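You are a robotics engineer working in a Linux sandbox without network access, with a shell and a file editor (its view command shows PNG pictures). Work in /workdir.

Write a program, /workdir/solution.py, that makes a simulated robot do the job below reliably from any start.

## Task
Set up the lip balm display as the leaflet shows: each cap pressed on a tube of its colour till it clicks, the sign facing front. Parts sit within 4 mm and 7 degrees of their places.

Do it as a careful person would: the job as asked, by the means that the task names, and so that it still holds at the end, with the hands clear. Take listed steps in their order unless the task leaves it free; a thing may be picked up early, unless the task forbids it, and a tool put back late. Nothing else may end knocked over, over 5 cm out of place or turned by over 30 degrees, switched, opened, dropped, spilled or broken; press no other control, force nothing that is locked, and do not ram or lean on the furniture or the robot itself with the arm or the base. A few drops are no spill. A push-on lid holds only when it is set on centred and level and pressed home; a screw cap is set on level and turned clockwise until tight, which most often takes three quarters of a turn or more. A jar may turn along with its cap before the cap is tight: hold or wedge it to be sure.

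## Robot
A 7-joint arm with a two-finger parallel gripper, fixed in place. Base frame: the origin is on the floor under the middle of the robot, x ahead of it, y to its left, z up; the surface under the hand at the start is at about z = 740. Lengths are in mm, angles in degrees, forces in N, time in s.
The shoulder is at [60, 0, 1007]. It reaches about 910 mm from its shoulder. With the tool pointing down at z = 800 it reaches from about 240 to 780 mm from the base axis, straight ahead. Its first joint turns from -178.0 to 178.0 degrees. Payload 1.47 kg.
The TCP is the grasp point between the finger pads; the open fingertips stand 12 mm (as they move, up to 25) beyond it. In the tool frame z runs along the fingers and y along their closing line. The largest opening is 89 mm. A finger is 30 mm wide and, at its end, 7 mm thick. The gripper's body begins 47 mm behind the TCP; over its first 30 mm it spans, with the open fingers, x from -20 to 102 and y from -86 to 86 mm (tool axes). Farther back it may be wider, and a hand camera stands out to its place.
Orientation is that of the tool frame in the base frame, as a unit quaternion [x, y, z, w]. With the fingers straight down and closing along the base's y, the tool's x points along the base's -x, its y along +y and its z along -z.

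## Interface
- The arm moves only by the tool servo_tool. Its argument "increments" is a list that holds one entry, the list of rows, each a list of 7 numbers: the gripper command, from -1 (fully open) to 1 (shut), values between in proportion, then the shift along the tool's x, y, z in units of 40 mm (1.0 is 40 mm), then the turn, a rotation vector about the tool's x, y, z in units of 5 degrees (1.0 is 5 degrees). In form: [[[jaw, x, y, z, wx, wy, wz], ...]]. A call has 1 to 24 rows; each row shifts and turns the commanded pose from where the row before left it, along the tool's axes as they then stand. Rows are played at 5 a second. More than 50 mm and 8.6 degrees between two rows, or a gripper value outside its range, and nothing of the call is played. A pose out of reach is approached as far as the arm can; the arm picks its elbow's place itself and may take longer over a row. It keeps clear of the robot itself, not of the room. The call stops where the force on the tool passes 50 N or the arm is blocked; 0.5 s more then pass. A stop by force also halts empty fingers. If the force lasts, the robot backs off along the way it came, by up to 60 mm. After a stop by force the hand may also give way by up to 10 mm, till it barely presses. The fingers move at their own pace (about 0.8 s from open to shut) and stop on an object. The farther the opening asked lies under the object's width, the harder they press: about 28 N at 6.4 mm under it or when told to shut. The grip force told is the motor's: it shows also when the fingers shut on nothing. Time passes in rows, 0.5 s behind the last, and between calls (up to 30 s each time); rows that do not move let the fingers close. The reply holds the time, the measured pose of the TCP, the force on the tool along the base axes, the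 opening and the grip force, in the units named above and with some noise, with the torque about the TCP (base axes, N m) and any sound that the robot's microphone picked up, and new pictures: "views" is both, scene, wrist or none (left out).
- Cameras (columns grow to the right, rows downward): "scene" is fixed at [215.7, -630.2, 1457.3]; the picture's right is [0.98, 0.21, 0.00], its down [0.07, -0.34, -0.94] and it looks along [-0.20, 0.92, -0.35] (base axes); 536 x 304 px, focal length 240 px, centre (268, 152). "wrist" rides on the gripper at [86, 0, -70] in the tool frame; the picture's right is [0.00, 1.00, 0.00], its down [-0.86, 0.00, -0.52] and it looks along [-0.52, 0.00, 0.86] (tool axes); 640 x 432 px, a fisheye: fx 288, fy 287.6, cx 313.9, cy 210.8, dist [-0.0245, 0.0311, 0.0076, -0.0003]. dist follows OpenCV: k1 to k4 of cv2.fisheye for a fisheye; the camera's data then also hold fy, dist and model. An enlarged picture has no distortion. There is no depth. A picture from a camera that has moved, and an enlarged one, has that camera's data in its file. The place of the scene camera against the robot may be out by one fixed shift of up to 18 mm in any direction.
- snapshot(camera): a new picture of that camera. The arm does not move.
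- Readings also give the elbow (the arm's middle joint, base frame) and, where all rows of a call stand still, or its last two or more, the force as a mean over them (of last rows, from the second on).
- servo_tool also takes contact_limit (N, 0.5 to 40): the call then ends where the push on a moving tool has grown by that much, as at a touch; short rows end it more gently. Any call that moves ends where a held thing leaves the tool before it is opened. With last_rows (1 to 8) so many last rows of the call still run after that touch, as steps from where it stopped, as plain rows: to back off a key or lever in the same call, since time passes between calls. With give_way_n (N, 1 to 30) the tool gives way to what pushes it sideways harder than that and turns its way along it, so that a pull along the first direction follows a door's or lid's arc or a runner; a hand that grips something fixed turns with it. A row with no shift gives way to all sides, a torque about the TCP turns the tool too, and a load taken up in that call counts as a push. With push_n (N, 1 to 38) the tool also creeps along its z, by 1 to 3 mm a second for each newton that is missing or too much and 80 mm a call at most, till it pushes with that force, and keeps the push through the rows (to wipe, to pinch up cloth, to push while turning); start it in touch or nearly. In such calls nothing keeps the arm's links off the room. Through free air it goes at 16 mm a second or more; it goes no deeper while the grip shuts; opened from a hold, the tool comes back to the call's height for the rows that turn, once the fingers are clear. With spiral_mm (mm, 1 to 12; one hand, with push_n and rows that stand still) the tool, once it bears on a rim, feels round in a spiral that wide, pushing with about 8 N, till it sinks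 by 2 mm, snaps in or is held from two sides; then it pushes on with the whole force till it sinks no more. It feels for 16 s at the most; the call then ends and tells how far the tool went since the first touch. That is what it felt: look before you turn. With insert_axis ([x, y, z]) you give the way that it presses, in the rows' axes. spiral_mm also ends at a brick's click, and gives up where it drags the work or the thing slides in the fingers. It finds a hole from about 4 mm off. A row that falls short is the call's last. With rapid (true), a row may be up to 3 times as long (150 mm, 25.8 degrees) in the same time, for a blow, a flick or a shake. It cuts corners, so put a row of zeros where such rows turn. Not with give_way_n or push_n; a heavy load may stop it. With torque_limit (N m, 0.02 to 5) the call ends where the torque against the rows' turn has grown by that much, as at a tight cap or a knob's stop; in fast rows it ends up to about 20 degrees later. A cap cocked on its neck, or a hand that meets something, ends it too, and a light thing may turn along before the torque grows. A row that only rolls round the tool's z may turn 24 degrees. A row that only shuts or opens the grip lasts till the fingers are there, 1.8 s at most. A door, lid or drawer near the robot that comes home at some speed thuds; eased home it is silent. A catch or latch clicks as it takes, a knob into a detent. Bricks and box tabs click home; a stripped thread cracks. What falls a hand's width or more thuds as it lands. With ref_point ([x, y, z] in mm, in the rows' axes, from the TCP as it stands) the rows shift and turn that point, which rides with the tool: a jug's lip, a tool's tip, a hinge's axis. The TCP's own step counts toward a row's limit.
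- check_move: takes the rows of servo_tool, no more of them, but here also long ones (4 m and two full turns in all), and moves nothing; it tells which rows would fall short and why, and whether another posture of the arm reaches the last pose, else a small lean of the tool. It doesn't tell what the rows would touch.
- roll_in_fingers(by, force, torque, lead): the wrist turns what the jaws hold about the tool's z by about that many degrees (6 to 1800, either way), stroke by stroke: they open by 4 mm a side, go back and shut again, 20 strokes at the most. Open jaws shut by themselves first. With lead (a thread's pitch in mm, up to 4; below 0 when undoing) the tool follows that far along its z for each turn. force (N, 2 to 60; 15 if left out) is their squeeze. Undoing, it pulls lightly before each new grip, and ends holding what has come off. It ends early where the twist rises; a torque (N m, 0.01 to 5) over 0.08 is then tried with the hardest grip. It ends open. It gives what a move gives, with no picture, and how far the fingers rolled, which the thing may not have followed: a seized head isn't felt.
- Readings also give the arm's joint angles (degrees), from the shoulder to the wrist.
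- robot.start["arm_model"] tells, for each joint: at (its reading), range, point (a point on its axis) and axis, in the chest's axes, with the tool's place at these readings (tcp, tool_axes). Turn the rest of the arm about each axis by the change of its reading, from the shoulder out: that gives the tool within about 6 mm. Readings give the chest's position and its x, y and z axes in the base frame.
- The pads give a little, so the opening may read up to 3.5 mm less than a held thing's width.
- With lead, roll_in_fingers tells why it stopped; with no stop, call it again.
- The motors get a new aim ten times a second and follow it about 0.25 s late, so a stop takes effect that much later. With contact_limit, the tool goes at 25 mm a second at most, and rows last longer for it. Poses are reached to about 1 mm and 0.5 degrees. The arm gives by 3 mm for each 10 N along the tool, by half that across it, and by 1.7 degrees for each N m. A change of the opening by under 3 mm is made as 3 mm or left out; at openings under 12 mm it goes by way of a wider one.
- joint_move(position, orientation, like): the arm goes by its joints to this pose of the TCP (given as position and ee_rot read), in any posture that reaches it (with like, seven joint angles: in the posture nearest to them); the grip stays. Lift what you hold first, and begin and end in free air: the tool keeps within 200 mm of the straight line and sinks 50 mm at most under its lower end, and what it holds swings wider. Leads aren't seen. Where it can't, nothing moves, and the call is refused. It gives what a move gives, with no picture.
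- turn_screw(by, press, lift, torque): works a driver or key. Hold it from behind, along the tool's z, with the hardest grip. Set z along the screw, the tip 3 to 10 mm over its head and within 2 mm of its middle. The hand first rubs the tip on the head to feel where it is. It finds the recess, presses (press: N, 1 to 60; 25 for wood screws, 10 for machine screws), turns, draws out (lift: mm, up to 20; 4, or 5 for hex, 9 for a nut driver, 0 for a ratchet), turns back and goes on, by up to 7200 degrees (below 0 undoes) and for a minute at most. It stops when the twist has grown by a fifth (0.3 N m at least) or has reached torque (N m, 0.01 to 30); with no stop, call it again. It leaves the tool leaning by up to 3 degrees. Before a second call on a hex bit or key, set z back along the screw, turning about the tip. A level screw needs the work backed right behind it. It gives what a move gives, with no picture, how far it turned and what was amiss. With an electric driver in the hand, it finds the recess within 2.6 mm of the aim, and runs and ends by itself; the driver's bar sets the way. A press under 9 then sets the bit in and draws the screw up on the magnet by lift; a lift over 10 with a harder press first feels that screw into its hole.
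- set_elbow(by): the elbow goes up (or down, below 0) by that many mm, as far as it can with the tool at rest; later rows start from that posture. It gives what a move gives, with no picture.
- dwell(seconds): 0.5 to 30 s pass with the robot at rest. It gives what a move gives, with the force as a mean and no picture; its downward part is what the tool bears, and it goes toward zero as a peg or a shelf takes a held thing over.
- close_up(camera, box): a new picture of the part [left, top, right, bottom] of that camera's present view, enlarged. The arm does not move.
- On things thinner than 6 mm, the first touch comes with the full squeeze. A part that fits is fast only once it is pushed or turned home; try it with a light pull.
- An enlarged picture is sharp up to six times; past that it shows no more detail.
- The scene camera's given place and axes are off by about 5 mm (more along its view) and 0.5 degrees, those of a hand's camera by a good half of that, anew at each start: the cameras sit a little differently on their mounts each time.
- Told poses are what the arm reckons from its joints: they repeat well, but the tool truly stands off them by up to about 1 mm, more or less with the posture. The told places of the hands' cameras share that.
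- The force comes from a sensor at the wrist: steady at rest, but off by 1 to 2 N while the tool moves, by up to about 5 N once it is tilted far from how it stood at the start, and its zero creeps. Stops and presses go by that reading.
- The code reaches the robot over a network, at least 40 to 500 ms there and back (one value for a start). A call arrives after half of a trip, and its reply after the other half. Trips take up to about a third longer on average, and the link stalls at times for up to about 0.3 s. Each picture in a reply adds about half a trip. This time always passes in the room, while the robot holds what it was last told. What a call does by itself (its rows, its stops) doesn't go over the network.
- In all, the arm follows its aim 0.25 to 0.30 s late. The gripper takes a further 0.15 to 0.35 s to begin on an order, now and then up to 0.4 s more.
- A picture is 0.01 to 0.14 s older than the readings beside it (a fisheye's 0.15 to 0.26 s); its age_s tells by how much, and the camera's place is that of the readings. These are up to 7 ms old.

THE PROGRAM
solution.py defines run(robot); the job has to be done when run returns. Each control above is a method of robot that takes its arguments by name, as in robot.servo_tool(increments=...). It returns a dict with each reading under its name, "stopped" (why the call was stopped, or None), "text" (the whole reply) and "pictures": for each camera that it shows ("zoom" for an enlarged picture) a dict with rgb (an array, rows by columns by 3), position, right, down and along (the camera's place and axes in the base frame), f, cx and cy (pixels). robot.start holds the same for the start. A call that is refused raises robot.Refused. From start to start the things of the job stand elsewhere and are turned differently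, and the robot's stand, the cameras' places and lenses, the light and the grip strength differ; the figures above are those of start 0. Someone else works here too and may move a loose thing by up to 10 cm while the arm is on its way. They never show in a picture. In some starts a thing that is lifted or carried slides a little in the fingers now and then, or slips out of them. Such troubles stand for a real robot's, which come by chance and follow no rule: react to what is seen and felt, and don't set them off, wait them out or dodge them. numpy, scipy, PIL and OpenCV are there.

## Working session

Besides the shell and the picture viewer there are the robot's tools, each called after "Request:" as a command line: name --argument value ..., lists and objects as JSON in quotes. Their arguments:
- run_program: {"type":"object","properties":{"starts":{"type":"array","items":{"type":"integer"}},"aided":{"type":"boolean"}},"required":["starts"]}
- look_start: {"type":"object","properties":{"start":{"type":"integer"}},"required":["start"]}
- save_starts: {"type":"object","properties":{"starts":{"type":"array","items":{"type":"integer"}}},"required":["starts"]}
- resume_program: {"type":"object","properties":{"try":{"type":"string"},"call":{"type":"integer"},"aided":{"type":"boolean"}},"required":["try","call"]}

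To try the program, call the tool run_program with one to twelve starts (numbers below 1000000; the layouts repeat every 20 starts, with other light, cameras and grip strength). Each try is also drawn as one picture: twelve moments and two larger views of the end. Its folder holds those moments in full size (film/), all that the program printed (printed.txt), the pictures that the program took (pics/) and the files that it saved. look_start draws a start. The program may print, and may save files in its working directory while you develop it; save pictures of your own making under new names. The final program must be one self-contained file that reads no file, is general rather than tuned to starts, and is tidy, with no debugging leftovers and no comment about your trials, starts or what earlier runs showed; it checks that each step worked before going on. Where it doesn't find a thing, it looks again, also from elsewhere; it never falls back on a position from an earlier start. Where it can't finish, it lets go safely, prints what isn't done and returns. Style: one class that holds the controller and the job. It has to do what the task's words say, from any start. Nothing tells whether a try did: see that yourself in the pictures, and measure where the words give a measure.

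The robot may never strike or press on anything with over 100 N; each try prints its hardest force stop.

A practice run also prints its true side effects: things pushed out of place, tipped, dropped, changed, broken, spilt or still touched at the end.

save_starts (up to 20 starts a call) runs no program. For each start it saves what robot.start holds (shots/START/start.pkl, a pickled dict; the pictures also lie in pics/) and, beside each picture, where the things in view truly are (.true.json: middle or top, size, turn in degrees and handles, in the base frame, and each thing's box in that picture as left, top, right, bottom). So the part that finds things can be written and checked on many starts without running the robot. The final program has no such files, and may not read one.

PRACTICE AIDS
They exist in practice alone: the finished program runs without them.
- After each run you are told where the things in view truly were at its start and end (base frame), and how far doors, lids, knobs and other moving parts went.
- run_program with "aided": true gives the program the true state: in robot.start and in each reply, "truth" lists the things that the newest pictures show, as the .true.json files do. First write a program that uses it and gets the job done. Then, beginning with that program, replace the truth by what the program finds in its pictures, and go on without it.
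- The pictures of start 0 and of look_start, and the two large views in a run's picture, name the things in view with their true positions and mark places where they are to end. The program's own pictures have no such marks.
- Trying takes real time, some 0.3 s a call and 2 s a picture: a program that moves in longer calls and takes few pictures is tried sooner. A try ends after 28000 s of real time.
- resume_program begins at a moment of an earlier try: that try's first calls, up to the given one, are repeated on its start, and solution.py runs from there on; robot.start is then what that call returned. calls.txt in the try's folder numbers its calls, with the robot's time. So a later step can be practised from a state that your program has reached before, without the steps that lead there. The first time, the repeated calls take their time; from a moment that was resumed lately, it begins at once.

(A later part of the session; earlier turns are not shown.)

```bash
cd /workdir && sed -n 1,420p solution.py
```

```text
"""Sets up the lip balm display in the order of its leaflet.

Parts are found by fitting their outlines to close-ups of the wrist camera, whose mount is first
calibrated on the stand. Each part is measured again in the fingers, in the same picture as the
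place that it goes to, and is then set in by touch.

Poses are 4 x 4 matrices, lengths mm, angles degrees. A part's frame lies in the middle of its foot
with z along its height. Stand, rack and sign face their -y; a post's slot opens to its +x.
"""
from functools import lru_cache, partial
from types import SimpleNamespace

import cv2
import numpy as np
from scipy.ndimage import distance_transform_edt
from scipy.optimize import least_squares
from scipy.spatial.transform import Rotation

# The kit
TABLE = 740.0
COLUMNS = {"mint": -45.0, "rose": 0.0, "honey": 45.0}   # the stand's x, as the leaflet shows
ROWS = {"back": (1.8, 52.0), "front": (-45.3, 30.0)}    # the stand's y, and the step's height
STEP_Y = -23.0
TUBE_HOLE, TUBE_DEPTH = 8.7, 20.0
POST_X, POST_Y, POST_HOLE, POST_DEPTH = 68.1, 49.9, 7.35, 30.0
SHOULDER_OF_TUBE = 49.0
SLOT_DEPTH = 47.0
RACK_SLOT, RACK_HOLE = (0.0, 18.0, 68.0, 2.2), (30.0, -16.0, 8.5, 8.5)   # (x, y, half sizes)
LOGO = (-34.4, -1.5, 35.0)   # on the sign
SIGN_SURROUND = [(x, 0, z) for x in (-70, 70) for z in (25, 45, 65)] + [(x, 0, 78) for x in range(-50, 51, 25)]
SIZE = {"stand": (176.0, 140.0, 52.0), "tube": (15.3, 15.3, 62.5), "cap": (16.1, 16.1, 18.0),
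        "post": (14.0, 14.0, 125.0), "sign": (132.0, 3.0, 70.0),
        "block": (144.0, 90.0, 20.0), "board": (144.0, 90.0, 8.0), "rack": (150.0, 68.0, 18.0),
        "empty rack": (150.0, 68.0, 18.0)}
HOLDERS = {"tube": "block", "cap": "board", "post": "rack", "sign": "rack"}
HOLDER_COLOURS = {"block": "blue", "board": "wood", "rack": "wood"}
RESTS = {"tube": ("blue", 5, 16), "cap": ("wood", 8, 0),   # in its holder: (its colour, foot's height, hidden)
         "post": ("wood", 4, 16), "sign": ("wood", 6, 13)}
GROUNDS = [("table", 0, 0), ("wood", 8, 0), ("blue", 20, 0), ("wood", 18, 0), ("brown", 30, 0), ("brown", 52, 0)]
SINKS = {"tube": TUBE_DEPTH, "cap": SIZE["tube"][2] - SHOULDER_OF_TUBE, "post": POST_DEPTH, "sign": SLOT_DEPTH}
PATCHES = {"tube": (None, 5, 45, 24), "cap": (None, 5, 45, 24),   # (colour, least and most size, radius)
           "post": ("wood", 18, 150, 80), "sign": ("green", 22, 110, 60)}
FAINTEST_HOLLOW = {"cap": 0.2, "post": 0.1}   # the contrast of a mouth or a slot
SLOPES = (-63, -48, -34, -21, -10, 10, 21, 34, 48, 63)   # at which a fallen part is looked for, leaning on something
KIT_RADIUS = 500.0   # round the stand
TURNS = {"tube": 15, "cap": 15, "post": 90, "sign": 180}   # steps of yaw at which it can be gripped
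GRIPS = {"tube": (45, 15), "cap": (11, 19.5), "post": (108, 13), "sign": (59, 13)}   # (its z, the tool's z)
ASIDES = {"tube": (0, -8, 8, -11, 11), "cap": (0, -8, 8, -11, 11),   # of the fingers, from the part's axis
          "post": (0, -8, 8), "sign": (0, -20, 20)}
RIGHTING_GRIPS = {   # of a lying part: (the hand's yaw from its z, the hand's pitch, its z at the fingertips)
    "tube": ((0, -25, 34), (0, -40, 34), (180, 62, 32), (180, 48, 34)), "cap": ((0, -10, 17.5), (180, 62, 1)),
    "post": ((0, -25, 95), (0, -40, 95), (180, 62, 90), (180, 45, 90), (180, 25, 95))}
WIDTHS = {"tube": 15.2, "cap": 17.1, "post": 14.1, "sign": 2.8}   # as the jaws read them

# The robot
SHOULDER = np.array([60.0, 0.0, 1007.0])
ARM_LENGTH, ARM_FOLDED = 642.0, 128.0   # shoulder to wrist
WRIST_BEHIND, WRIST_ASIDE = 246.8, 76.0   # from the TCP
UPPER_ARM, FOREARM, FOREARM_DROOP = 297.5, 351.0, 12.7
WRIST_ROLL = 140.0
PLAIN_JOINTS = (-18.0, 0.0, 114.0, 0.0, 84.0, 0.0)   # but for the first: elbow up, fingers down, camera outward
FLIPPED_JOINTS = (10.0, 0.0, 110.0, 0.0, -45.0, 0.0)   # likewise, with the wrist bent upward
HIGH = 1090.0   # of the TCP, over the leaflet
FINGERTIP, FINGER_HALF = 25.0, 15.5   # beyond the TCP at small openings; half a finger's width
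FULL_OPENING, OPEN = 89.0, 25.0
GIVE = 0.6   # mm per N, of arm and fingers
STATIONS = ((0, 330, 30), (-15, 420, 45), (22, 300, 14), (-22, 330, 30),   # of the hand, to look round:
            (-15, 300, 14), (20, 400, 45), (50, 330, 28), (-50, 330, 28))  # (azimuth, radius, pitch)
ATTEMPTS = 8
UP = np.array([0.0, 0.0, 1.0])


# ---------------------------------------------------------------- poses

def wrap(angle):
    return (angle + 180.0) % 360.0 - 180.0


def heading(vector):
    return np.degrees(np.arctan2(vector[1], vector[0]))


def along(angle):
    return np.array([np.cos(np.radians(angle)), np.sin(np.radians(angle)), 0.0])


def unit(vector):
    return vector / np.maximum(np.linalg.norm(vector, axis=-1, keepdims=True), 1e-9)


def pose(shift=(0, 0, 0), turn=(0, 0, 0)):
    """A pose from a shift and a rotation vector."""
    matrix = np.eye(4)
    matrix[:3, :3] = Rotation.from_rotvec(np.radians(turn)).as_matrix()
    matrix[:3, 3] = shift
    return matrix


def upright(point, yaw=0.0):
    return pose(point, (0, 0, yaw))


def hand_pose(point, yaw, pitch=0.0):
    """Fingers down, the camera's side toward yaw; pitch raises that side."""
    return upright(point, yaw) @ pose(turn=(180, 0, 0)) @ pose(turn=(0, pitch, 0))


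def hand_yaw(hand):
    return heading(hand[:3, 1]) + 90.0


def inverse(matrix):
    return np.linalg.inv(matrix)


def apply(matrix, points):
    return np.asarray(points, float) @ matrix[:3, :3].T + matrix[:3, 3]


def shifted(matrix, shift):
    return pose(shift) @ matrix


def raised(matrix, height):
    return shifted(matrix, height * UP)


def backed(hand, height):
    """Raised by that height, on a way square to the fingers' closing line."""
    way = UP - hand[2, 1] * hand[:3, 1]
    return shifted(hand, way * height / way[2])


def swung(matrix, point, turn):
    """Turned about that point by a rotation vector of the base frame."""
    return pose(point, turn) @ shifted(matrix, -np.asarray(point))


def turn_of(matrix):
    return np.degrees(Rotation.from_matrix(matrix[:3, :3]).as_rotvec())


def lean_of(matrix):
    return np.degrees(np.arccos(np.clip(matrix[2, 2], -1, 1)))


def gap(a, b):
    """The level distance between two poses."""
    return np.linalg.norm(a[:2, 3] - b[:2, 3])


def grid(*axes):
    return np.stack(np.meshgrid(*axes, indexing="ij"), -1).reshape(-1, len(axes))


def span(half, step):
    count = int(np.ceil(half / step))
    return np.arange(-count, count + 1) * step


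# ---------------------------------------------------------------- shapes of the parts

def new_part(kind, colour=None, place=None, sunk=0):
    """sunk is how much of its foot is hidden in a hole, quality how well it fitted the picture,
    at_home whether it was found in its holder."""
    return SimpleNamespace(kind=kind, colour=colour, pose=place, sunk=sunk, quality=0.0, at_home=False)


def ring(centre, radius, count):
    """Points, tangents and outward normals of a level circle."""
    out = np.array([along(a) for a in np.arange(count) * 360.0 / count])
    return np.asarray(centre) + radius * out, np.cross(UP, out), out


def segment(a, b, count):
    a, b = np.asarray(a, float), np.asarray(b, float)
    return a + np.outer((np.arange(count) + 0.5) / count, b - a), np.tile(unit(b - a), (count, 1))


def polyline(corners, spacing):
    return [segment(a, b, max(3, int(np.linalg.norm(np.subtract(a, b)) / spacing)))
            for a, b in zip(corners, corners[1:])]


def rectangle(x, y, wide, deep, z, spacing):
    return polyline(np.array([(-1, -1, 0), (1, -1, 0), (1, 1, 0), (-1, 1, 0), (-1, -1, 0)]) * (wide, deep, 0) + (x, y, z), spacing)


def round_edges(rings, sides, eye):
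    """Visible edges of a turned part; rings are (radius, z, faces), faces being 'side',
    'top' (all round, seen from above), 'foot' (from below) or 'far' (the half turned away)."""
    edges = []
    for radius, z, faces in rings:
        points, tangents, out = ring((0, 0, z), radius, 36)
        near = ((eye - points) * out).sum(1) > 0
        seen = (("side" in faces) & near | ("far" in faces and eye[2] > z) & ~near
                | ("top" in faces and eye[2] > z) | ("foot" in faces and eye[2] < z))
        edges.append((points[seen], tangents[seen]))
    distance = np.hypot(*eye[:2])
    for radius, low, high, count in sides:
        if distance > radius and distance > 0.1 * abs(eye[2]):
            for side in (-1, 1):
                foot = radius * along(heading(eye) + side * np.degrees(np.arccos(radius / distance)))
                edges.append(segment(foot + low * UP, foot + high * UP, count))
    return edges


def box_edges(low, high, eye, counts):
    """Visible edges of a box, with counts points on those along x, y and z."""
    limits, edges = np.array([low, high], float), []
    for axis in range(3):
        others = [(axis + 1) % 3, (axis + 2) % 3]
        for sides in ((0, 0), (0, 1), (1, 0), (1, 1)):
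            ends = limits.copy()
            ends[:, others] = limits[sides, others]
            if ((eye - ends[0])[others] * (2 * np.array(sides) - 1) > 0).any():
                edges.append(segment(ends[0], ends[1], counts[axis]))
    return edges


def stand_edges(eye):
    edges = [ring((x, y, z), TUBE_HOLE, 20)[:2] for x in COLUMNS.values() for y, z in ROWS.values()]
    (wide, deep, top), low = np.array(SIZE["stand"]) / (2, 2, 1), ROWS["front"][1]
    for side in (-1, 1):
        edges += rectangle(side * POST_X, POST_Y, POST_HOLE, POST_HOLE, top, 2.4)
        if side * eye[0] < wide:
            edges += polyline([(side * wide, STEP_Y, top), (side * wide, deep, top)], 5)
            edges += polyline([(side * wide, -deep, low), (side * wide, -45, low)], 5)
    if eye[1] < deep:
        edges += polyline([(-wide, deep, top), (wide, deep, top)], 5)
    if eye[1] > -deep:
        edges += polyline([(-wide, -deep, low), (wide, -deep, low)], 5)
    return edges


def post_edges(eye):
    half, top, lip, back = 6.82, SIZE["post"][2] - 0.2, 2.2, 1.0
    edges = [(points, tangents) for points, tangents in box_edges((-half, -half, 0), (half, half, top), eye, (10, 10, 14))
             if points[0, 2] < top or eye[2] <= top]
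    if eye[2] > top:
        corners = [(back, lip), (half, lip), (half, half), (-half, half)]
        corners += [(x, -y) for x, y in corners[::-1]] + corners[:1]
        edges += polyline([(x, y, top) for x, y in corners], 1.3)
    if eye[0] > half:
        edges += [segment((half, y, top - SLOT_DEPTH), (half, y, top), 8) for y in (-lip, lip)]
    return edges


def outline(kind, eye):
    """Points and tangents of the edges that show from eye, all in the part's frame."""
    wide, deep, top = np.array(SIZE[kind]) / (2, 2, 1)
    if kind == "tube":
        edges = round_edges([(7.4, 0.3, "side foot"), (wide, 8.5, "side"), (6.75, SHOULDER_OF_TUBE, "side"),
                             (6.0, top, "top")], [(wide, 9, 47, 14), (6.75, 52, 61, 5)], eye)
    elif kind == "cap":
        edges = round_edges([(wide, 0, "side foot"), (wide - 0.1, top - 0.7, "far" if eye[2] > top else "side")],
                            [(wide, 1, top - 2, 8)], eye)
    elif kind == "post":
        edges = post_edges(eye)
    elif kind == "sign":
        counts = (24, 5, 14) if abs(eye[1]) > 30 else (14, 5, 14) if abs(eye[0]) > 2 * wide else (12, 14, 5)
        edges = box_edges((-wide, -deep, 0), (wide, deep, top), eye, counts)
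    elif kind == "stand":
        edges = stand_edges(eye)
    elif kind == "empty rack":
        edges = [edge for shape in ((0, 0, wide, deep), RACK_SLOT, RACK_HOLE, (-RACK_HOLE[0], *RACK_HOLE[1:]))
                 for edge in rectangle(*shape, top, 5)]
    else:
        edges = box_edges((-wide, -deep, 0), (wide, deep, top), eye, (16, 12, 2))
    return np.vstack([e[0] for e in edges]), np.vstack([e[1] for e in edges])


def skin(kind, colour, eye):
    """The colour of the part's faces that show from eye, and points on them, in its frame."""
    wide, deep, top = np.array(SIZE[kind]) / (2, 2, 1)
    if kind == "stand":
        columns = [-82, -58, -22, 22, 58, 82]
        return "brown", np.vstack([grid(columns, [-12, 25, 63], [top]), grid(columns, [-58], [ROWS["front"][1]])])
    if kind in (*HOLDER_COLOURS, "empty rack"):
        return colour, grid(np.linspace(8 - wide, wide - 8, 7), np.linspace(6 - deep, deep - 6, 3), [top])
    if kind == "sign":
        end_on = abs(eye[0]) > 2 * wide
        if abs(eye[1]) > (12 if end_on else 30):
            return "green" if eye[1] < 0 else "wood", grid(span(55, 22), [np.sign(eye[1]) * deep * end_on], [20, 40, 62])
        return "wood", grid([np.sign(eye[0]) * wide], [0], range(5, 70, 10)) if end_on else grid(span(55, 11), [0], [top])
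    flank = np.array([0.85 * wide * along(heading(eye) + a) for a in (-50, -15, 15, 50)])
    if kind == "post":
        return "wood", np.vstack([flank + z * UP for z in (30, 50, 70, 90, 110)])
    faces = [ring((0, 0, top), 0.55 * wide, 8)[0]] if eye[2] > top else []
    if np.hypot(*eye[:2]) > 0.35 * abs(eye[2] - top) or not faces:
        faces += [flank + z * UP for z in ((24, 34, 44) if kind == "tube" else (4, 9, 14))]
    return colour, np.vstack(faces)


def fingertip(opening):
    return FINGERTIP - 13.0 * (opening / FULL_OPENING) ** 3


def finger_boxes(opening):
    """The boxes (low, high) of the fingers and their links in the tool frame."""
    half, reach, boxes = opening / 2, fingertip(opening), []
    for x, inner, outer, near, far in ((15.5, 0.0, 7.5, -45, 0), (11, 7, 14, -50, -18), (18, 0, 28, -72, -40)):
        boxes += [((-x, half + inner, reach + near), (x, half + outer, reach + far)),
                  ((-x, -half - outer, reach + near), (x, -half - inner, reach + far))]
    return boxes + [((-40, -56, -150), (40, 56, -47))]


def box_of(part, place=None):
    """The part's box: (pose, low, high)."""
    wide, deep, top = np.array(SIZE[part.kind]) / (2, 2, 1)
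    return part.pose if place is None else place, np.array([-wide, -deep, 0]), np.array([wide, deep, top])


def corners_of(box):
    return apply(box[0], grid(*zip(box[1], box[2])))


def distance(points, box):
    local = apply(inverse(box[0]), points)
    return np.linalg.norm(local - np.clip(local, box[1], box[2]), axis=-1)


def behind(points, boxes, eye):
    """Which points the boxes hide from the eye."""
    blocked = np.zeros(len(points), bool)
    for place, low, high in boxes:
        start = apply(inverse(place), eye)
        rays = (apply(inverse(place), points) - start)[:, None]
        crossings = (np.array([low, high]) - start) / np.where(abs(rays) < 1e-9, 1e-9, rays)
        enters, leaves = crossings.min(1).max(1), crossings.max(1).min(1)
        blocked |= (enters < leaves) & (enters < 0.97) & (leaves > 0)
    return blocked


def levels_at(points, boxes):
    """How high over the table these upright boxes reach at the points, or right beside them."""
    flat = points * (1, 1, 0) + (TABLE + 1) * UP
    return np.max([(distance(flat, box) < 5) * box[2][2] for box in boxes], 0)


def middle_of(part, place=None):
    return apply(part.pose if place is None else place, (0, 0, SIZE[part.kind][2] / 2))


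def standing(part):
    return lean_of(part.pose) < 20


def lying(part):
    return 20 <= lean_of(part.pose) < 160


def laid(kind, slope=0.0):
    """From a level frame on the ground under a lying part's middle, x along the part, to the part's frame."""
    wide, _, top = SIZE[kind]
    height = (wide * np.cos(np.radians(slope)) + top * abs(np.sin(np.radians(slope)))) / 2
    return pose((0, 0, height), (0, 90 - slope, 0)) @ pose((0, 0, -top / 2))


def end_for_end(part):
    return part.pose @ pose((0, 0, SIZE[part.kind][2]), (0, 180, 0) if part.kind == "sign" else (180, 0, 0))


def on_edge(roll):
    """From a level frame under the standing sign to its own frame, with the sign rolled in its plane."""
    wide, _, top = SIZE["sign"]
    return pose((0, 0, abs(along(roll)) @ (top, wide, 0) / 2), (0, roll, 0)) @ pose((0, 0, -top / 2))


def foot_of(part, place=None):
    """The point under the part's middle, level with its lowest corner."""
    return np.array([*middle_of(part, place)[:2], corners_of(box_of(part, place))[:, 2].min()])


def grounded(sign, place):
    """That pose of the sign, set on the table if it is within a few mm of it, and flat if nearly so."""
    if foot_of(sign, place)[2] > TABLE + 5:
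        return place
    place = flattened(sign, place) if abs(place[2, 1]) > 0.998 else place
    return raised(place, TABLE - foot_of(sign, place)[2])


def flattened(sign, place):
    """That pose of the sign, turned level about its middle."""
    normal = place[:3, 1] * np.sign(place[2, 1])
    return swung(place, middle_of(sign, place), np.degrees(np.arccos(min(normal[2], 1))) * unit(np.cross(normal, UP)))


def axis_of(part, place=None):
    """Points along the part's axis, from its foot to its top."""
    return apply(part.pose if place is None else place, grid([0], [0], np.linspace(0, SIZE[part.kind][2], 12)))


def ground_under(part):
    """The point under the part's middle, at the level on which it rests."""
    sunk = SIZE[part.kind][0] / 2 * np.sin(np.radians(lean_of(part.pose))) * lying(part)
    return np.array([*middle_of(part)[:2], axis_of(part)[:, 2].min() - sunk])

# ---------------------------------------------------------------- pictures

def table_colour(rgb):
    """The colour of the bare table, which serves as white."""
    pixels = rgb[::3, ::3].reshape(-1, 3) + 1.0
    tint = np.log(pixels[:, ::2] / pixels[:, 1:2])
    white, limit = np.array([0.05, -0.08]), 0.2
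    for _ in range(4):
        grey = (np.linalg.norm(tint - white, axis=1) < limit) & (pixels[:, 1] > np.median(pixels[:, 1]))
        if grey.sum() < 50:
            return np.full(3, pixels[:, 1].mean())
        white, limit = np.median(tint[grey], 0), 0.08
    return np.median(pixels[grey], 0)


def make_view(picture, mount, white, hand, opening, boxes):
    """A picture with its camera's pose put right by mount, and the boxes of what may block its view."""
    left, _, right = np.linalg.svd(np.array([picture["right"], picture["down"], picture["along"]]).T)
    told = pose(picture["position"])
    told[:3, :3] = left @ right
    return SimpleNamespace(
        told=told, camera=told @ mount, hand=hand, cache={}, boxes=boxes,
```

Request:
run_program --starts '[158,159,160,161,162,163,164,165,166,167]'

```text
start 158: the program ran to its end; ended at 718 s after 339 calls; force stops 0; side effects: none; picture: runs/082_start158/film.png
truly, at the start (base frame, mm): display stand middle [477.0, 216.0, 766.0], turned 75.0 degrees; mint lip balm middle [452.0, 450.0, 776.0], turned -111.0 degrees; rose lip balm middle [384.0, 454.0, 776.0], turned -86.0 degrees; honey lip balm middle [462.0, 517.0, 776.0], turned -61.0 degrees; mint lip balm middle [413.0, 419.0, 776.0], turned -36.0 degrees; rose lip balm middle [491.0, 482.0, 776.0], turned -11.0 degrees; honey lip balm middle [423.0, 486.0, 776.0], turned 14.0 degrees; sign post middle [714.0, 221.0, 806.0], turned -44.0 degrees; sign post middle [757.0, 179.0, 806.0], turned -134.0 degrees; display sign middle [761.0, 226.0, 781.0], turned -44.0 degrees; balm cap middle [589.0, 79.0, 757.0], turned 127.0 degrees; balm cap middle [696.0, 103.0, 757.0], turned 127.0 degrees; balm cap middle [656.0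, 73.0, 757.0], turned 127.0 degrees; balm cap middle [669.0, 139.0, 757.0], turned 127.0 degrees; balm cap middle [629.0, 109.0, 757.0], turned 127.0 degrees; balm cap middle [626.0, 30.0, 757.0], turned -121.0 degrees
truly, at the end (base frame, mm): display stand middle [477.0, 216.0, 766.0], turned 75.0 degrees; mint lip balm middle [509.0, 161.0, 781.0], turned -171.0 degrees; rose lip balm middle [475.0, 217.0, 803.0], turned -88.0 degrees; honey lip balm middle [532.0, 248.0, 781.0], turned -121.0 degrees; mint lip balm middle [463.0, 174.0, 803.0], turned -125.0 degrees; honey lip balm middle [486.0, 261.0, 803.0], turned -33.0 degrees; sign post middle [411.0, 164.0, 824.0], turned 75.0 degrees; sign post middle [446.0, 296.0, 825.0], turned -105.0 degrees; display sign middle [429.0, 229.0, 875.0], turned 75.0 degrees; balm cap middle [463.0, 174.0, 830.0], turned 163.0 degrees; balm cap middle [520.0, 205.0, 808.0], turned 131.0 degrees; balm cap middle [532.0, 248.0, 808.0], turned 98.0 degrees; balm cap middle [509.0, 161.0, 808.0], turned 144.0 degrees; balm cap middle [475.0, 217.0, 830.0], turned 166.0 degrees; balm cap middle [486.0, 261.0, 830.0], turned -176.0 degrees; pouring block middle [438.0, 468.0, 750.0], turned -51.0 degrees
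The display is set up.

start 159: the program ran to its end; ended at 784 s after 367 calls; force stops 0; side effects: none; picture: runs/082_start159/film.png
truly, at the start (base frame, mm): display stand middle [273.0, 434.0, 766.0], turned -87.0 degrees; mint lip balm middle [132.0, 520.0, 776.0], turned -76.0 degrees; rose lip balm middle [74.0, 485.0, 776.0], turned -51.0 degrees; honey lip balm middle [101.0, 581.0, 776.0], turned -26.0 degrees; mint lip balm middle [119.0, 472.0, 776.0], turned -1.0 degrees; rose lip balm middle [146.0, 568.0, 776.0], turned 24.0 degrees; honey lip balm middle [88.0, 533.0, 776.0], turned 49.0 degrees; sign post middle [421.0, 564.0, 806.0], turned 7.0 degrees; sign post middle [481.0, 571.0, 806.0], turned -83.0 degrees; display sign middle [447.0, 604.0, 781.0], turned 7.0 degrees; balm cap middle [418.0, 323.0, 757.0], turned -102.0 degrees; balm cap middle [468.0, 440.0, 757.0], turned -174.0 degrees; balm cap middle [473.0, 390.0, 757.0], turned -174.0 degrees; balm cap middle [422.0, 436.0, 757.0], turned -174.0 degrees; balm cap middle [427.0, 386.0, 757.0], turned -174.0 degrees; balm cap middle [478.0, 341.0, 757.0], turned -174.0 degrees
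truly, at the end (base frame, mm): display stand middle [273.0, 434.0, 766.0], turned -87.0 degrees; mint lip balm middle [225.0, 476.0, 781.0], turned -147.0 degrees; rose lip balm middle [275.0, 434.0, 803.0], turned -62.0 degrees; honey lip balm middle [231.0, 386.0, 781.0], turned -115.0 degrees; mint lip balm middle [272.0, 479.0, 803.0], turned 66.0 degrees; honey lip balm middle [277.0, 389.0, 803.0], turned -37.0 degrees; sign post middle [319.0, 505.0, 825.0], turned -87.0 degrees; sign post middle [327.0, 369.0, 825.0], turned 93.0 degrees; display sign middle [322.0, 438.0, 875.0], turned -87.0 degrees; balm cap middle [272.0, 479.0, 830.0], turned -118.0 degrees; balm cap middle [228.0, 431.0, 808.0], turned 149.0 degrees; balm cap middle [231.0, 386.0, 808.0], turned 154.0 degrees; balm cap middle [225.0, 476.0, 808.0], turned 151.0 degrees; balm cap middle [275.0, 434.0, 830.0], turned -136.0 degrees; balm cap middle [277.0, 389.0, 830.0], turned -131.0 degrees; cap board middle [450.0, 388.0, 746.0], turned 6.0 degrees
The display is set up.

start 160: the program ran to its end; ended at 740 s after 384 calls; force stops 0; side effects: none; picture: runs/082_start160/film.png
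truly, at the start (base frame, mm): display stand middle [365.0, 326.0, 766.0], turned -143.0 degrees; mint lip balm middle [205.0, 370.0, 776.0], turned -90.0 degrees; rose lip balm middle [140.0, 349.0, 776.0], turned -65.0 degrees; honey lip balm middle [190.0, 436.0, 776.0], turned -40.0 degrees; mint lip balm middle [180.0, 326.0, 776.0], turned -15.0 degrees; rose lip balm middle [230.0, 413.0, 776.0], turned 10.0 degrees; honey lip balm middle [165.0, 392.0, 776.0], turned 35.0 degrees; sign post middle [543.0, 265.0, 806.0], turned -42.0 degrees; sign post middle [588.0, 225.0, 806.0], turned -132.0 degrees; display sign middle [590.0, 272.0, 781.0], turned -42.0 degrees; balm cap middle [385.0, 122.0, 757.0], turned 131.0 degrees; balm cap middle [490.0, 154.0, 757.0], turned 131.0 degrees; balm cap middle [460.0, 188.0, 757.0], turned 131.0 degrees; balm cap middle [420.0, 170.0, 757.0], turned -45.0 degrees; balm cap middle [400.0, 91.0, 757.0], turned 29.0 degrees; pouring block middle [185.0, 381.0, 750.0], turned -30.0 degrees
truly, at the end (base frame, mm): display stand middle [365.0, 326.0, 766.0], turned -143.0 degrees; mint lip balm middle [374.0, 389.0, 781.0], turned 142.0 degrees; rose lip balm middle [366.0, 325.0, 803.0], turned -94.0 degrees; honey lip balm middle [301.0, 336.0, 781.0], turned 21.0 degrees; mint lip balm middle [402.0, 352.0, 803.0], turned -24.0 degrees; honey lip balm middle [330.0, 298.0, 803.0], turned 101.0 degrees; sign post middle [449.0, 327.0, 825.0], turned -143.0 degrees; sign post middle [340.0, 246.0, 824.0], turned 37.0 degrees; display sign middle [394.0, 286.0, 875.0], turned -143.0 degrees; balm cap middle [402.0, 352.0, 830.0], turned 99.0 degrees; balm cap middle [338.0, 362.0, 808.0], turned -81.0 degrees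; balm cap middle [301.0, 336.0, 808.0], turned -110.0 degrees; balm cap middle [374.0, 389.0, 808.0], turned -78.0 degrees; balm cap middle [366.0, 325.0, 830.0], turned 62.0 degrees; balm cap middle [330.0, 298.0, 830.0], turned 42.0 degrees; cap board middle [437.0, 138.0, 746.0], turned -49.0 degrees
The display is set up.

start 161: the program ran to its end; ended at 658 s after 355 calls; force stops 0; side effects: none; picture: runs/082_start161/film.png
truly, at the start (base frame, mm): display stand middle [489.0, -182.0, 766.0], turned 66.0 degrees; mint lip balm middle [523.0, 14.0, 776.0], turned -173.0 degrees; rose lip balm middle [495.0, 76.0, 776.0], turned -148.0 degrees; honey lip balm middle [587.0, 37.0, 776.0], turned -123.0 degrees; mint lip balm middle [477.0, 33.0, 776.0], turned -98.0 degrees; rose lip balm middle [570.0, -6.0, 776.0], turned -73.0 degrees; honey lip balm middle [541.0, 56.0, 776.0], turned -48.0 degrees; sign post middle [514.0, -381.0, 806.0], turned -76.0 degrees; sign post middle [528.0, -440.0, 806.0], turned -166.0 degrees; display sign middle [556.0, -402.0, 781.0], turned -76.0 degrees; balm cap middle [323.0, -354.0, 757.0], turned 81.0 degrees; balm cap middle [430.0, -410.0, 757.0], turned 62.0 degrees; balm cap middle [366.0, -407.0, 757.0], turned 81.0 degrees; balm cap middle [422.0, -370.0, 757.0], turned 81.0 degrees; balm cap middle [373.0, -362.0, 757.0], turned 81.0 degrees; balm cap middle [316.0, -400.0, 757.0], turned 81.0 degrees
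truly, at the end (base frame, mm): display stand middle [490.0, -182.0, 766.0], turned 66.0 degrees; mint lip balm middle [513.0, -241.0, 781.0], turned 159.0 degrees; rose lip balm middle [488.0, -181.0, 803.0], turned -126.0 degrees; honey lip balm middle [549.0, -159.0, 781.0], turned -147.0 degrees; mint lip balm middle [470.0, -222.0, 803.0], turned 161.0 degrees; honey lip balm middle [506.0, -139.0, 803.0], turned -92.0 degrees; sign post middle [416.0, -224.0, 824.0], turned 66.0 degrees; sign post middle [471.0, -99.0, 824.0], turned -114.0 degrees; display sign middle [444.0, -163.0, 875.0], turned 66.0 degrees; balm cap middle [470.0, -222.0, 830.0], turned 120.0 degrees; balm cap middle [531.0, -200.0, 808.0], turned 117.0 degrees; balm cap middle [549.0, -159.0, 808.0], turned 111.0 degrees; balm cap middle [513.0, -241.0, 808.0], turned 133.0 degrees; balm cap middle [488.0, -181.0, 830.0], turned 112.0 degrees; balm cap middle [506.0, -139.0, 830.0], turned -177.0 degrees; pouring block middle [532.0, 35.0, 750.0], turned -113.0 degrees
The display is set up.

start 162: the program ran to its end; ended at 794 s after 412 calls; force stops 0; side effects: none; picture: runs/082_start162/film.png
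truly, at the start (base frame, mm): display stand middle [520.0, 234.0, 766.0], turned -46.0 degrees; mint lip balm middle [348.0, 297.0, 776.0], turned -131.0 degrees; rose lip balm middle [286.0, 324.0, 776.0], turned -106.0 degrees; honey lip balm middle [381.0, 357.0, 776.0], turned -81.0 degrees; mint lip balm middle [301.0, 281.0, 776.0], turned -56.0 degrees; rose lip balm middle [396.0, 313.0, 776.0], turned -31.0 degrees; honey lip balm middle [333.0, 341.0, 776.0], turned -6.0 degrees; sign post middle [701.0, 168.0, 806.0], turned -60.0 degrees; sign post middle [731.0, 116.0, 806.0], turned -150.0 degrees; display sign middle [748.0, 160.0, 781.0], turned -60.0 degrees; balm cap middle [511.0, 76.0, 748.0], turned 102.0 degrees; balm cap middle [658.0, 34.0, 757.0], turned 118.0 degrees; balm cap middle [614.0, 10.0, 757.0], turned 118.0 degrees; balm cap middle [637.0, 74.0, 757.0], turned 118.0 degrees; balm cap middle [593.0, 50.0, 757.0], turned 118.0 degrees; balm cap middle [570.0, -14.0, 757.0], turned 118.0 degrees
truly, at the end (base frame, mm): display stand middle [520.0, 234.0, 766.0], turned -46.0 degrees; mint lip balm middle [457.0, 235.0, 781.0], turned -132.0 degrees; rose lip balm middle [522.0, 235.0, 803.0], turned -169.0 degrees; honey lip balm middle [520.0, 170.0, 781.0], turned -82.0 degrees; mint lip balm middle [490.0, 268.0, 803.0], turned -131.0 degrees; rose lip balm middle [488.0, 203.0, 781.0], turned -61.0 degrees; honey lip balm middle [553.0, 203.0, 803.0], turned -121.0 degrees; sign post middle [508.0, 318.0, 824.0], turned -46.0 degrees; sign post middle [604.0, 220.0, 824.0], turned 134.0 degrees; display sign middle [556.0, 268.0, 875.0], turned -46.0 degrees; balm cap middle [490.0, 268.0, 830.0], turned -53.0 degrees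; balm cap middle [488.0, 203.0, 808.0], turned 163.0 degrees; balm cap middle [520.0, 170.0, 808.0], turned 165.0 degrees; balm cap middle [457.0, 235.0, 808.0], turned -160.0 degrees; balm cap middle [522.0, 235.0, 830.0], turned 79.0 degrees; balm cap middle [553.0, 203.0, 831.0], turned 91.0 degrees
The display is set up.

start 163: the program ran to its end; ended at 653 s after 358 calls; force stops 0; side effects: none; picture: runs/082_start163/film.png
truly, at the start (base frame, mm): display stand middle [481.0, 425.0, 766.0], turned -28.0 degrees; mint lip balm middle [279.0, 496.0, 776.0], turned -83.0 degrees; rose lip balm middle [217.0, 468.0, 776.0], turned -58.0 degrees; honey lip balm middle [257.0, 560.0, 776.0], turned -33.0 degrees; mint lip balm middle [260.0, 450.0, 776.0], turned -8.0 degrees; rose lip balm middle [299.0, 541.0, 776.0], turned 17.0 degrees; honey lip balm middle [237.0, 514.0, 776.0], turned 42.0 degrees; sign post middle [664.0, 341.0, 806.0], turned -59.0 degrees; sign post middle [695.0, 290.0, 806.0], turned -149.0 degrees; display sign middle [711.0, 334.0, 781.0], turned -59.0 degrees; balm cap middle [462.0, 203.0, 757.0], turned 133.0 degrees; balm cap middle [566.0, 238.0, 757.0], turned 133.0 degrees; balm cap middle [530.0, 203.0, 757.0], turned 133.0 degrees; balm cap middle [513.0, 271.0, 757.0], turned 45.0 degrees; balm cap middle [498.0, 237.0, 757.0], turned 133.0 degrees; balm cap middle [493.0, 169.0, 757.0], turned 133.0 degrees
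truly, at the end (base frame, mm): display stand middle [481.0, 425.0, 766.0], turned -28.0 degrees; mint lip balm middle [420.0, 407.0, 781.0], turned -81.0 degrees; rose lip balm middle [482.0, 427.0, 803.0], turned -146.0 degrees; mint lip balm middle [442.0, 448.0, 803.0], turned 53.0 degrees; rose lip balm middle [459.0, 386.0, 781.0], turned 76.0 degrees; honey lip balm middle [521.0, 405.0, 803.0], turned 59.0 degrees; sign post middle [444.0, 501.0, 824.0], turned -28.0 degrees; sign post middle [565.0, 437.0, 824.0], turned 152.0 degrees; display sign middle [504.0, 469.0, 875.0], turned -28.0 degrees; balm cap middle [442.0, 448.0, 830.0], turned 177.0 degrees; balm cap middle [459.0, 386.0, 808.0], turned 167.0 degrees; balm cap middle [499.0, 364.0, 808.0], turned 176.0 degrees; balm cap middle [420.0, 407.0, 808.0], turned 136.0 degrees; balm cap middle [482.0, 427.0, 830.0], turned 79.0 degrees; balm cap middle [521.0, 405.0, 830.0], turned 97.0 degrees; leaflet middle [670.0, 649.0, 873.0], turned -54.0 degrees
The display is set up.

start 164: the program ran to its end; ended at 644 s after 365 calls; force stops 0; side effects: none; picture: runs/082_start164/film.png
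truly, at the start (base frame, mm): display stand middle [459.0, 263.0, 766.0], turned 52.0 degrees; mint lip balm middle [354.0, 425.0, 776.0], turned -99.0 degrees; rose lip balm middle [286.0, 415.0, 776.0], turned -74.0 degrees; honey lip balm middle [349.0, 493.0, 776.0], turned -49.0 degrees; mint lip balm middle [322.0, 386.0, 776.0], turned -24.0 degrees; rose lip balm middle [385.0, 464.0, 776.0], turned 1.0 degrees; honey lip balm middle [318.0, 454.0, 776.0], turned 26.0 degrees; sign post middle [669.0, 212.0, 806.0], turned -56.0 degrees; sign post middle [702.0, 163.0, 806.0], turned -146.0 degrees; display sign middle [716.0, 208.0, 781.0], turned -56.0 degrees; balm cap middle [584.0, 119.0, 757.0], turned 148.0 degrees; balm cap middle [536.0, 158.0, 757.0], turned 115.0 degrees; pouring block middle [336.0, 440.0, 750.0], turned -39.0 degrees; pale rail middle [163.0, 537.0, 747.0], turned -40.0 degrees; oat soap middle [247.0, 622.0, 753.0], turned -53.0 degrees
truly, at the end (base frame, mm): display stand middle [459.0, 263.0, 766.0], turned 52.0 degrees; mint lip balm middle [466.0, 200.0, 781.0], turned 162.0 degrees; rose lip balm middle [457.0, 265.0, 803.0], turned -93.0 degrees; honey lip balm middle [522.0, 271.0, 781.0], turned 40.0 degrees; mint lip balm middle [430.0, 229.0, 803.0], turned -87.0 degrees; honey lip balm middle [485.0, 300.0, 803.0], turned -75.0 degrees; sign post middle [377.0, 240.0, 824.0], turned 52.0 degrees; sign post middle [461.0, 348.0, 824.0], turned -128.0 degrees; display sign middle [420.0, 294.0, 875.0], turned 52.0 degrees; balm cap middle [430.0, 229.0, 830.0], turned 175.0 degrees; balm cap middle [494.0, 235.0, 808.0], turned 113.0 degrees; balm cap middle [522.0, 271.0, 808.0], turned 107.0 degrees;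 balm cap middle [466.0, 200.0, 808.0], turned -123.0 degrees; balm cap middle [457.0, 265.0, 830.0], turned -147.0 degrees; balm cap middle [485.0, 300.0, 830.0], turned 176.0 degrees; pouring block middle [336.0, 439.0, 750.0], turned -38.0 degrees
The display is set up.

start 165: the program ran to its end; ended at 698 s after 381 calls; force stops 0; side effects: none; picture: runs/082_start165/film.png
truly, at the start (base frame, mm): display stand middle [474.0, 286.0, 766.0], turned 64.0 degrees; mint lip balm middle [380.0, 439.0, 776.0], turned -120.0 degrees; rose lip balm middle [314.0, 454.0, 776.0], turned -95.0 degrees; honey lip balm middle [400.0, 504.0, 776.0], turned -70.0 degrees; mint lip balm middle [337.0, 414.0, 776.0], turned -45.0 degrees; rose lip balm middle [423.0, 464.0, 776.0], turned -20.0 degrees; honey lip balm middle [357.0, 479.0, 776.0], turned 5.0 degrees; sign post middle [679.0, 248.0, 806.0], turned -44.0 degrees; sign post middle [723.0, 206.0, 806.0], turned -134.0 degrees; display sign middle [726.0, 253.0, 781.0], turned -44.0 degrees; balm cap middle [509.0, 75.0, 757.0], turned 122.0 degrees; balm cap middle [618.0, 89.0, 757.0], turned 122.0 degrees; balm cap middle [576.0, 63.0, 757.0], turned 122.0 degrees; balm cap middle [594.0, 128.0, 757.0], turned 122.0 degrees; balm cap middle [538.0, 111.0, 757.0], turned -65.0 degrees; balm cap middle [517.0, 37.0, 757.0], turned 142.0 degrees
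truly, at the end (base frame, mm): display stand middle [474.0, 286.0, 766.0], turned 64.0 degrees; mint lip balm middle [494.0, 226.0, 781.0], turned 154.0 degrees; rose lip balm middle [472.0, 287.0, 803.0], turned -100.0 degrees; honey lip balm middle [534.0, 307.0, 781.0], turned -154.0 degrees; mint lip balm middle [453.0, 246.0, 803.0], turned -131.0 degrees; rose lip balm middle [514.0, 266.0, 781.0], turned -137.0 degrees; honey lip balm middle [492.0, 328.0, 803.0], turned -64.0 degrees; sign post middle [399.0, 247.0, 825.0], turned 64.0 degrees; sign post middle [459.0, 369.0, 824.0], turned -116.0 degrees; display sign middle [429.0, 308.0, 875.0], turned 64.0 degrees; balm cap middle [453.0, 246.0, 831.0], turned 161.0 degrees; balm cap middle [514.0, 266.0, 808.0], turned 88.0 degrees; balm cap middle [534.0, 307.0, 808.0], turned 88.0 degrees; balm cap middle [494.0, 226.0, 809.0], turned 89.0 degrees; balm cap middle [472.0, 287.0, 830.0], turned 62.0 degrees; balm cap middle [492.0, 328.0, 830.0], turned 163.0 degrees
The display is set up.

start 166: the program ran to its end; ended at 712 s after 382 calls; force stops 0; side effects: none; picture: runs/082_start166/film.png
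truly, at the start (base frame, mm): display stand middle [354.0, -92.0, 766.0], turned -177.0 degrees; mint lip balm middle [366.0, 87.0, 776.0], turned -142.0 degrees; rose lip balm middle [310.0, 126.0, 776.0], turned -117.0 degrees; honey lip balm middle [410.0, 140.0, 776.0], turned -92.0 degrees; mint lip balm middle [317.0, 80.0, 776.0], turned -67.0 degrees; rose lip balm middle [416.0, 94.0, 776.0], turned -42.0 degrees; honey lip balm middle [360.0, 133.0, 776.0], turned -17.0 degrees; sign post middle [485.0, -270.0, 806.0], turned -87.0 degrees; sign post middle [489.0, -330.0, 806.0], turned -177.0 degrees; display sign middle [523.0, -298.0, 781.0], turned -87.0 degrees; balm cap middle [289.0, -220.0, 757.0], turned 74.0 degrees; balm cap middle [372.0, -292.0, 757.0], turned 74.0 degrees; balm cap middle [324.0, -278.0, 757.0], turned 74.0 degrees; balm cap middle [385.0, -248.0, 757.0], turned 74.0 degrees; balm cap middle [355.0, -223.0, 757.0], turned -73.0 degrees; balm cap middle [276.0, -264.0, 757.0], turned 74.0 degrees
truly, at the end (base frame, mm): display stand middle [354.0, -92.0, 766.0], turned -177.0 degrees; mint lip balm middle [397.0, -45.0, 781.0], turned 113.0 degrees; rose lip balm middle [355.0, -94.0, 803.0], turned -153.0 degrees; honey lip balm middle [306.0, -50.0, 781.0], turned 156.0 degrees; mint lip balm middle [400.0, -92.0, 803.0], turned -169.0 degrees; rose lip balm middle [352.0, -47.0, 781.0], turned -25.0 degrees; honey lip balm middle [310.0, -97.0, 803.0], turned -129.0 degrees; sign post middle [425.0, -138.0, 824.0], turned -177.0 degrees; sign post middle [289.0, -146.0, 825.0], turned 3.0 degrees; display sign middle [358.0, -142.0, 875.0], turned -177.0 degrees; balm cap middle [400.0, -92.0, 830.0], turned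 107.0 degrees; balm cap middle [352.0, -47.0, 808.0], turned 50.0 degrees; balm cap middle [306.0, -50.0, 808.0], turned 37.0 degrees; balm cap middle [397.0, -45.0, 808.0], turned 79.0 degrees; balm cap middle [355.0, -94.0, 830.0], turned -52.0 degrees; balm cap middle [310.0, -97.0, 830.0], turned 114.0 degrees
The display is set up.

start 167: the program ran to its end; ended at 657 s after 354 calls; force stops 0; side effects: none; picture: runs/082_start167/film.png
truly, at the start (base frame, mm): display stand middle [437.0, -237.0, 766.0], turned 8.0 degrees; mint lip balm middle [311.0, -90.0, 776.0], turned -161.0 degrees; rose lip balm middle [270.0, -35.0, 776.0], turned -136.0 degrees; honey lip balm middle [369.0, -54.0, 776.0], turned -111.0 degrees; mint lip balm middle [262.0, -80.0, 776.0], turned -86.0 degrees; rose lip balm middle [360.0, -99.0, 776.0], turned -61.0 degrees; honey lip balm middle [319.0, -45.0, 776.0], turned -36.0 degrees; sign post middle [475.0, -411.0, 806.0], turned -87.0 degrees; sign post middle [478.0, -471.0, 806.0], turned -177.0 degrees; display sign middle [513.0, -439.0, 781.0], turned -87.0 degrees; balm cap middle [262.0, -346.0, 757.0], turned 106.0 degrees; balm cap middle [354.0, -406.0, 757.0], turned 94.0 degrees; balm cap middle [304.0, -409.0, 757.0], turned 94.0 degrees; balm cap middle [351.0, -360.0, 757.0], turned 94.0 degrees; balm cap middle [301.0, -363.0, 757.0], turned 94.0 degrees; balm cap middle [254.0, -412.0, 757.0], turned 94.0 degrees
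truly, at the end (base frame, mm): display stand middle [437.0, -237.0, 766.0], turned 8.0 degrees; mint lip balm middle [399.0, -288.0, 781.0], turned 134.0 degrees; rose lip balm middle [437.0, -235.0, 803.0], turned -127.0 degrees; honey lip balm middle [488.0, -275.0, 781.0], turned -178.0 degrees; mint lip balm middle [393.0, -241.0, 803.0], turned -30.0 degrees; honey lip balm middle [481.0, -228.0, 803.0], turned -54.0 degrees; sign post middle [363.0, -197.0, 824.0], turned 8.0 degrees; sign post middle [497.0, -178.0, 824.0], turned -172.0 degrees; display sign middle [430.0, -187.0, 875.0], turned 8.0 degrees; balm cap middle [393.0, -241.0, 830.0], turned 173.0 degrees; balm cap middle [444.0, -281.0, 808.0], turned 74.0 degrees; balm cap middle [488.0, -275.0, 808.0], turned 75.0 degrees; balm cap middle [399.0, -288.0, 808.0], turned 60.0 degrees; balm cap middle [437.0, -235.0, 830.0], turned 151.0 degrees; balm cap middle [481.0, -228.0, 830.0], turned 147.0 degrees; pouring block middle [315.0, -67.0, 750.0], turned -101.0 degrees
The display is set up.
```

```bash
cd /workdir && for d in runs/081_start157 runs/082_*; do echo "== $d"; cat $d/printed.txt | cut -c1-200; done; ls runs/082_start160; cat dev/endsheet.py; python dev/endsheet.py 081 082
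```

```text
== runs/081_start157
The display is set up.
== runs/082_start158
The display is set up.
== runs/082_start159
The display is set up.
== runs/082_start160
The display is set up.
== runs/082_start161
The display is set up.
== runs/082_start162
The display is set up.
== runs/082_start163
The display is set up.
== runs/082_start164
The display is set up.
== runs/082_start165
The display is set up.
== runs/082_start166
The display is set up.
== runs/082_start167
The display is set up.
calls.txt
film
film.png
pics
printed.txt
solution.py
import sys,glob,cv2,numpy as np,os
ims=[]
for d in sorted(sum([glob.glob(f'runs/{p}*') for p in sys.argv[1:]],[])):
    f=cv2.imread(d+'/film.png'); im=f[600:1000,640:1280].copy()
    im=cv2.resize(im,(512,320),interpolation=cv2.INTER_AREA)
    cv2.putText(im,d.split('start')[-1],(4,24),0,0.8,(255,255,255),2); ims.append(im)
while len(ims)%3: ims.append(ims[0]*0)
cv2.imwrite('dev/out.png',np.vstack([np.hstack(ims[i:i+3]) for i in range(0,len(ims),3)]))
```

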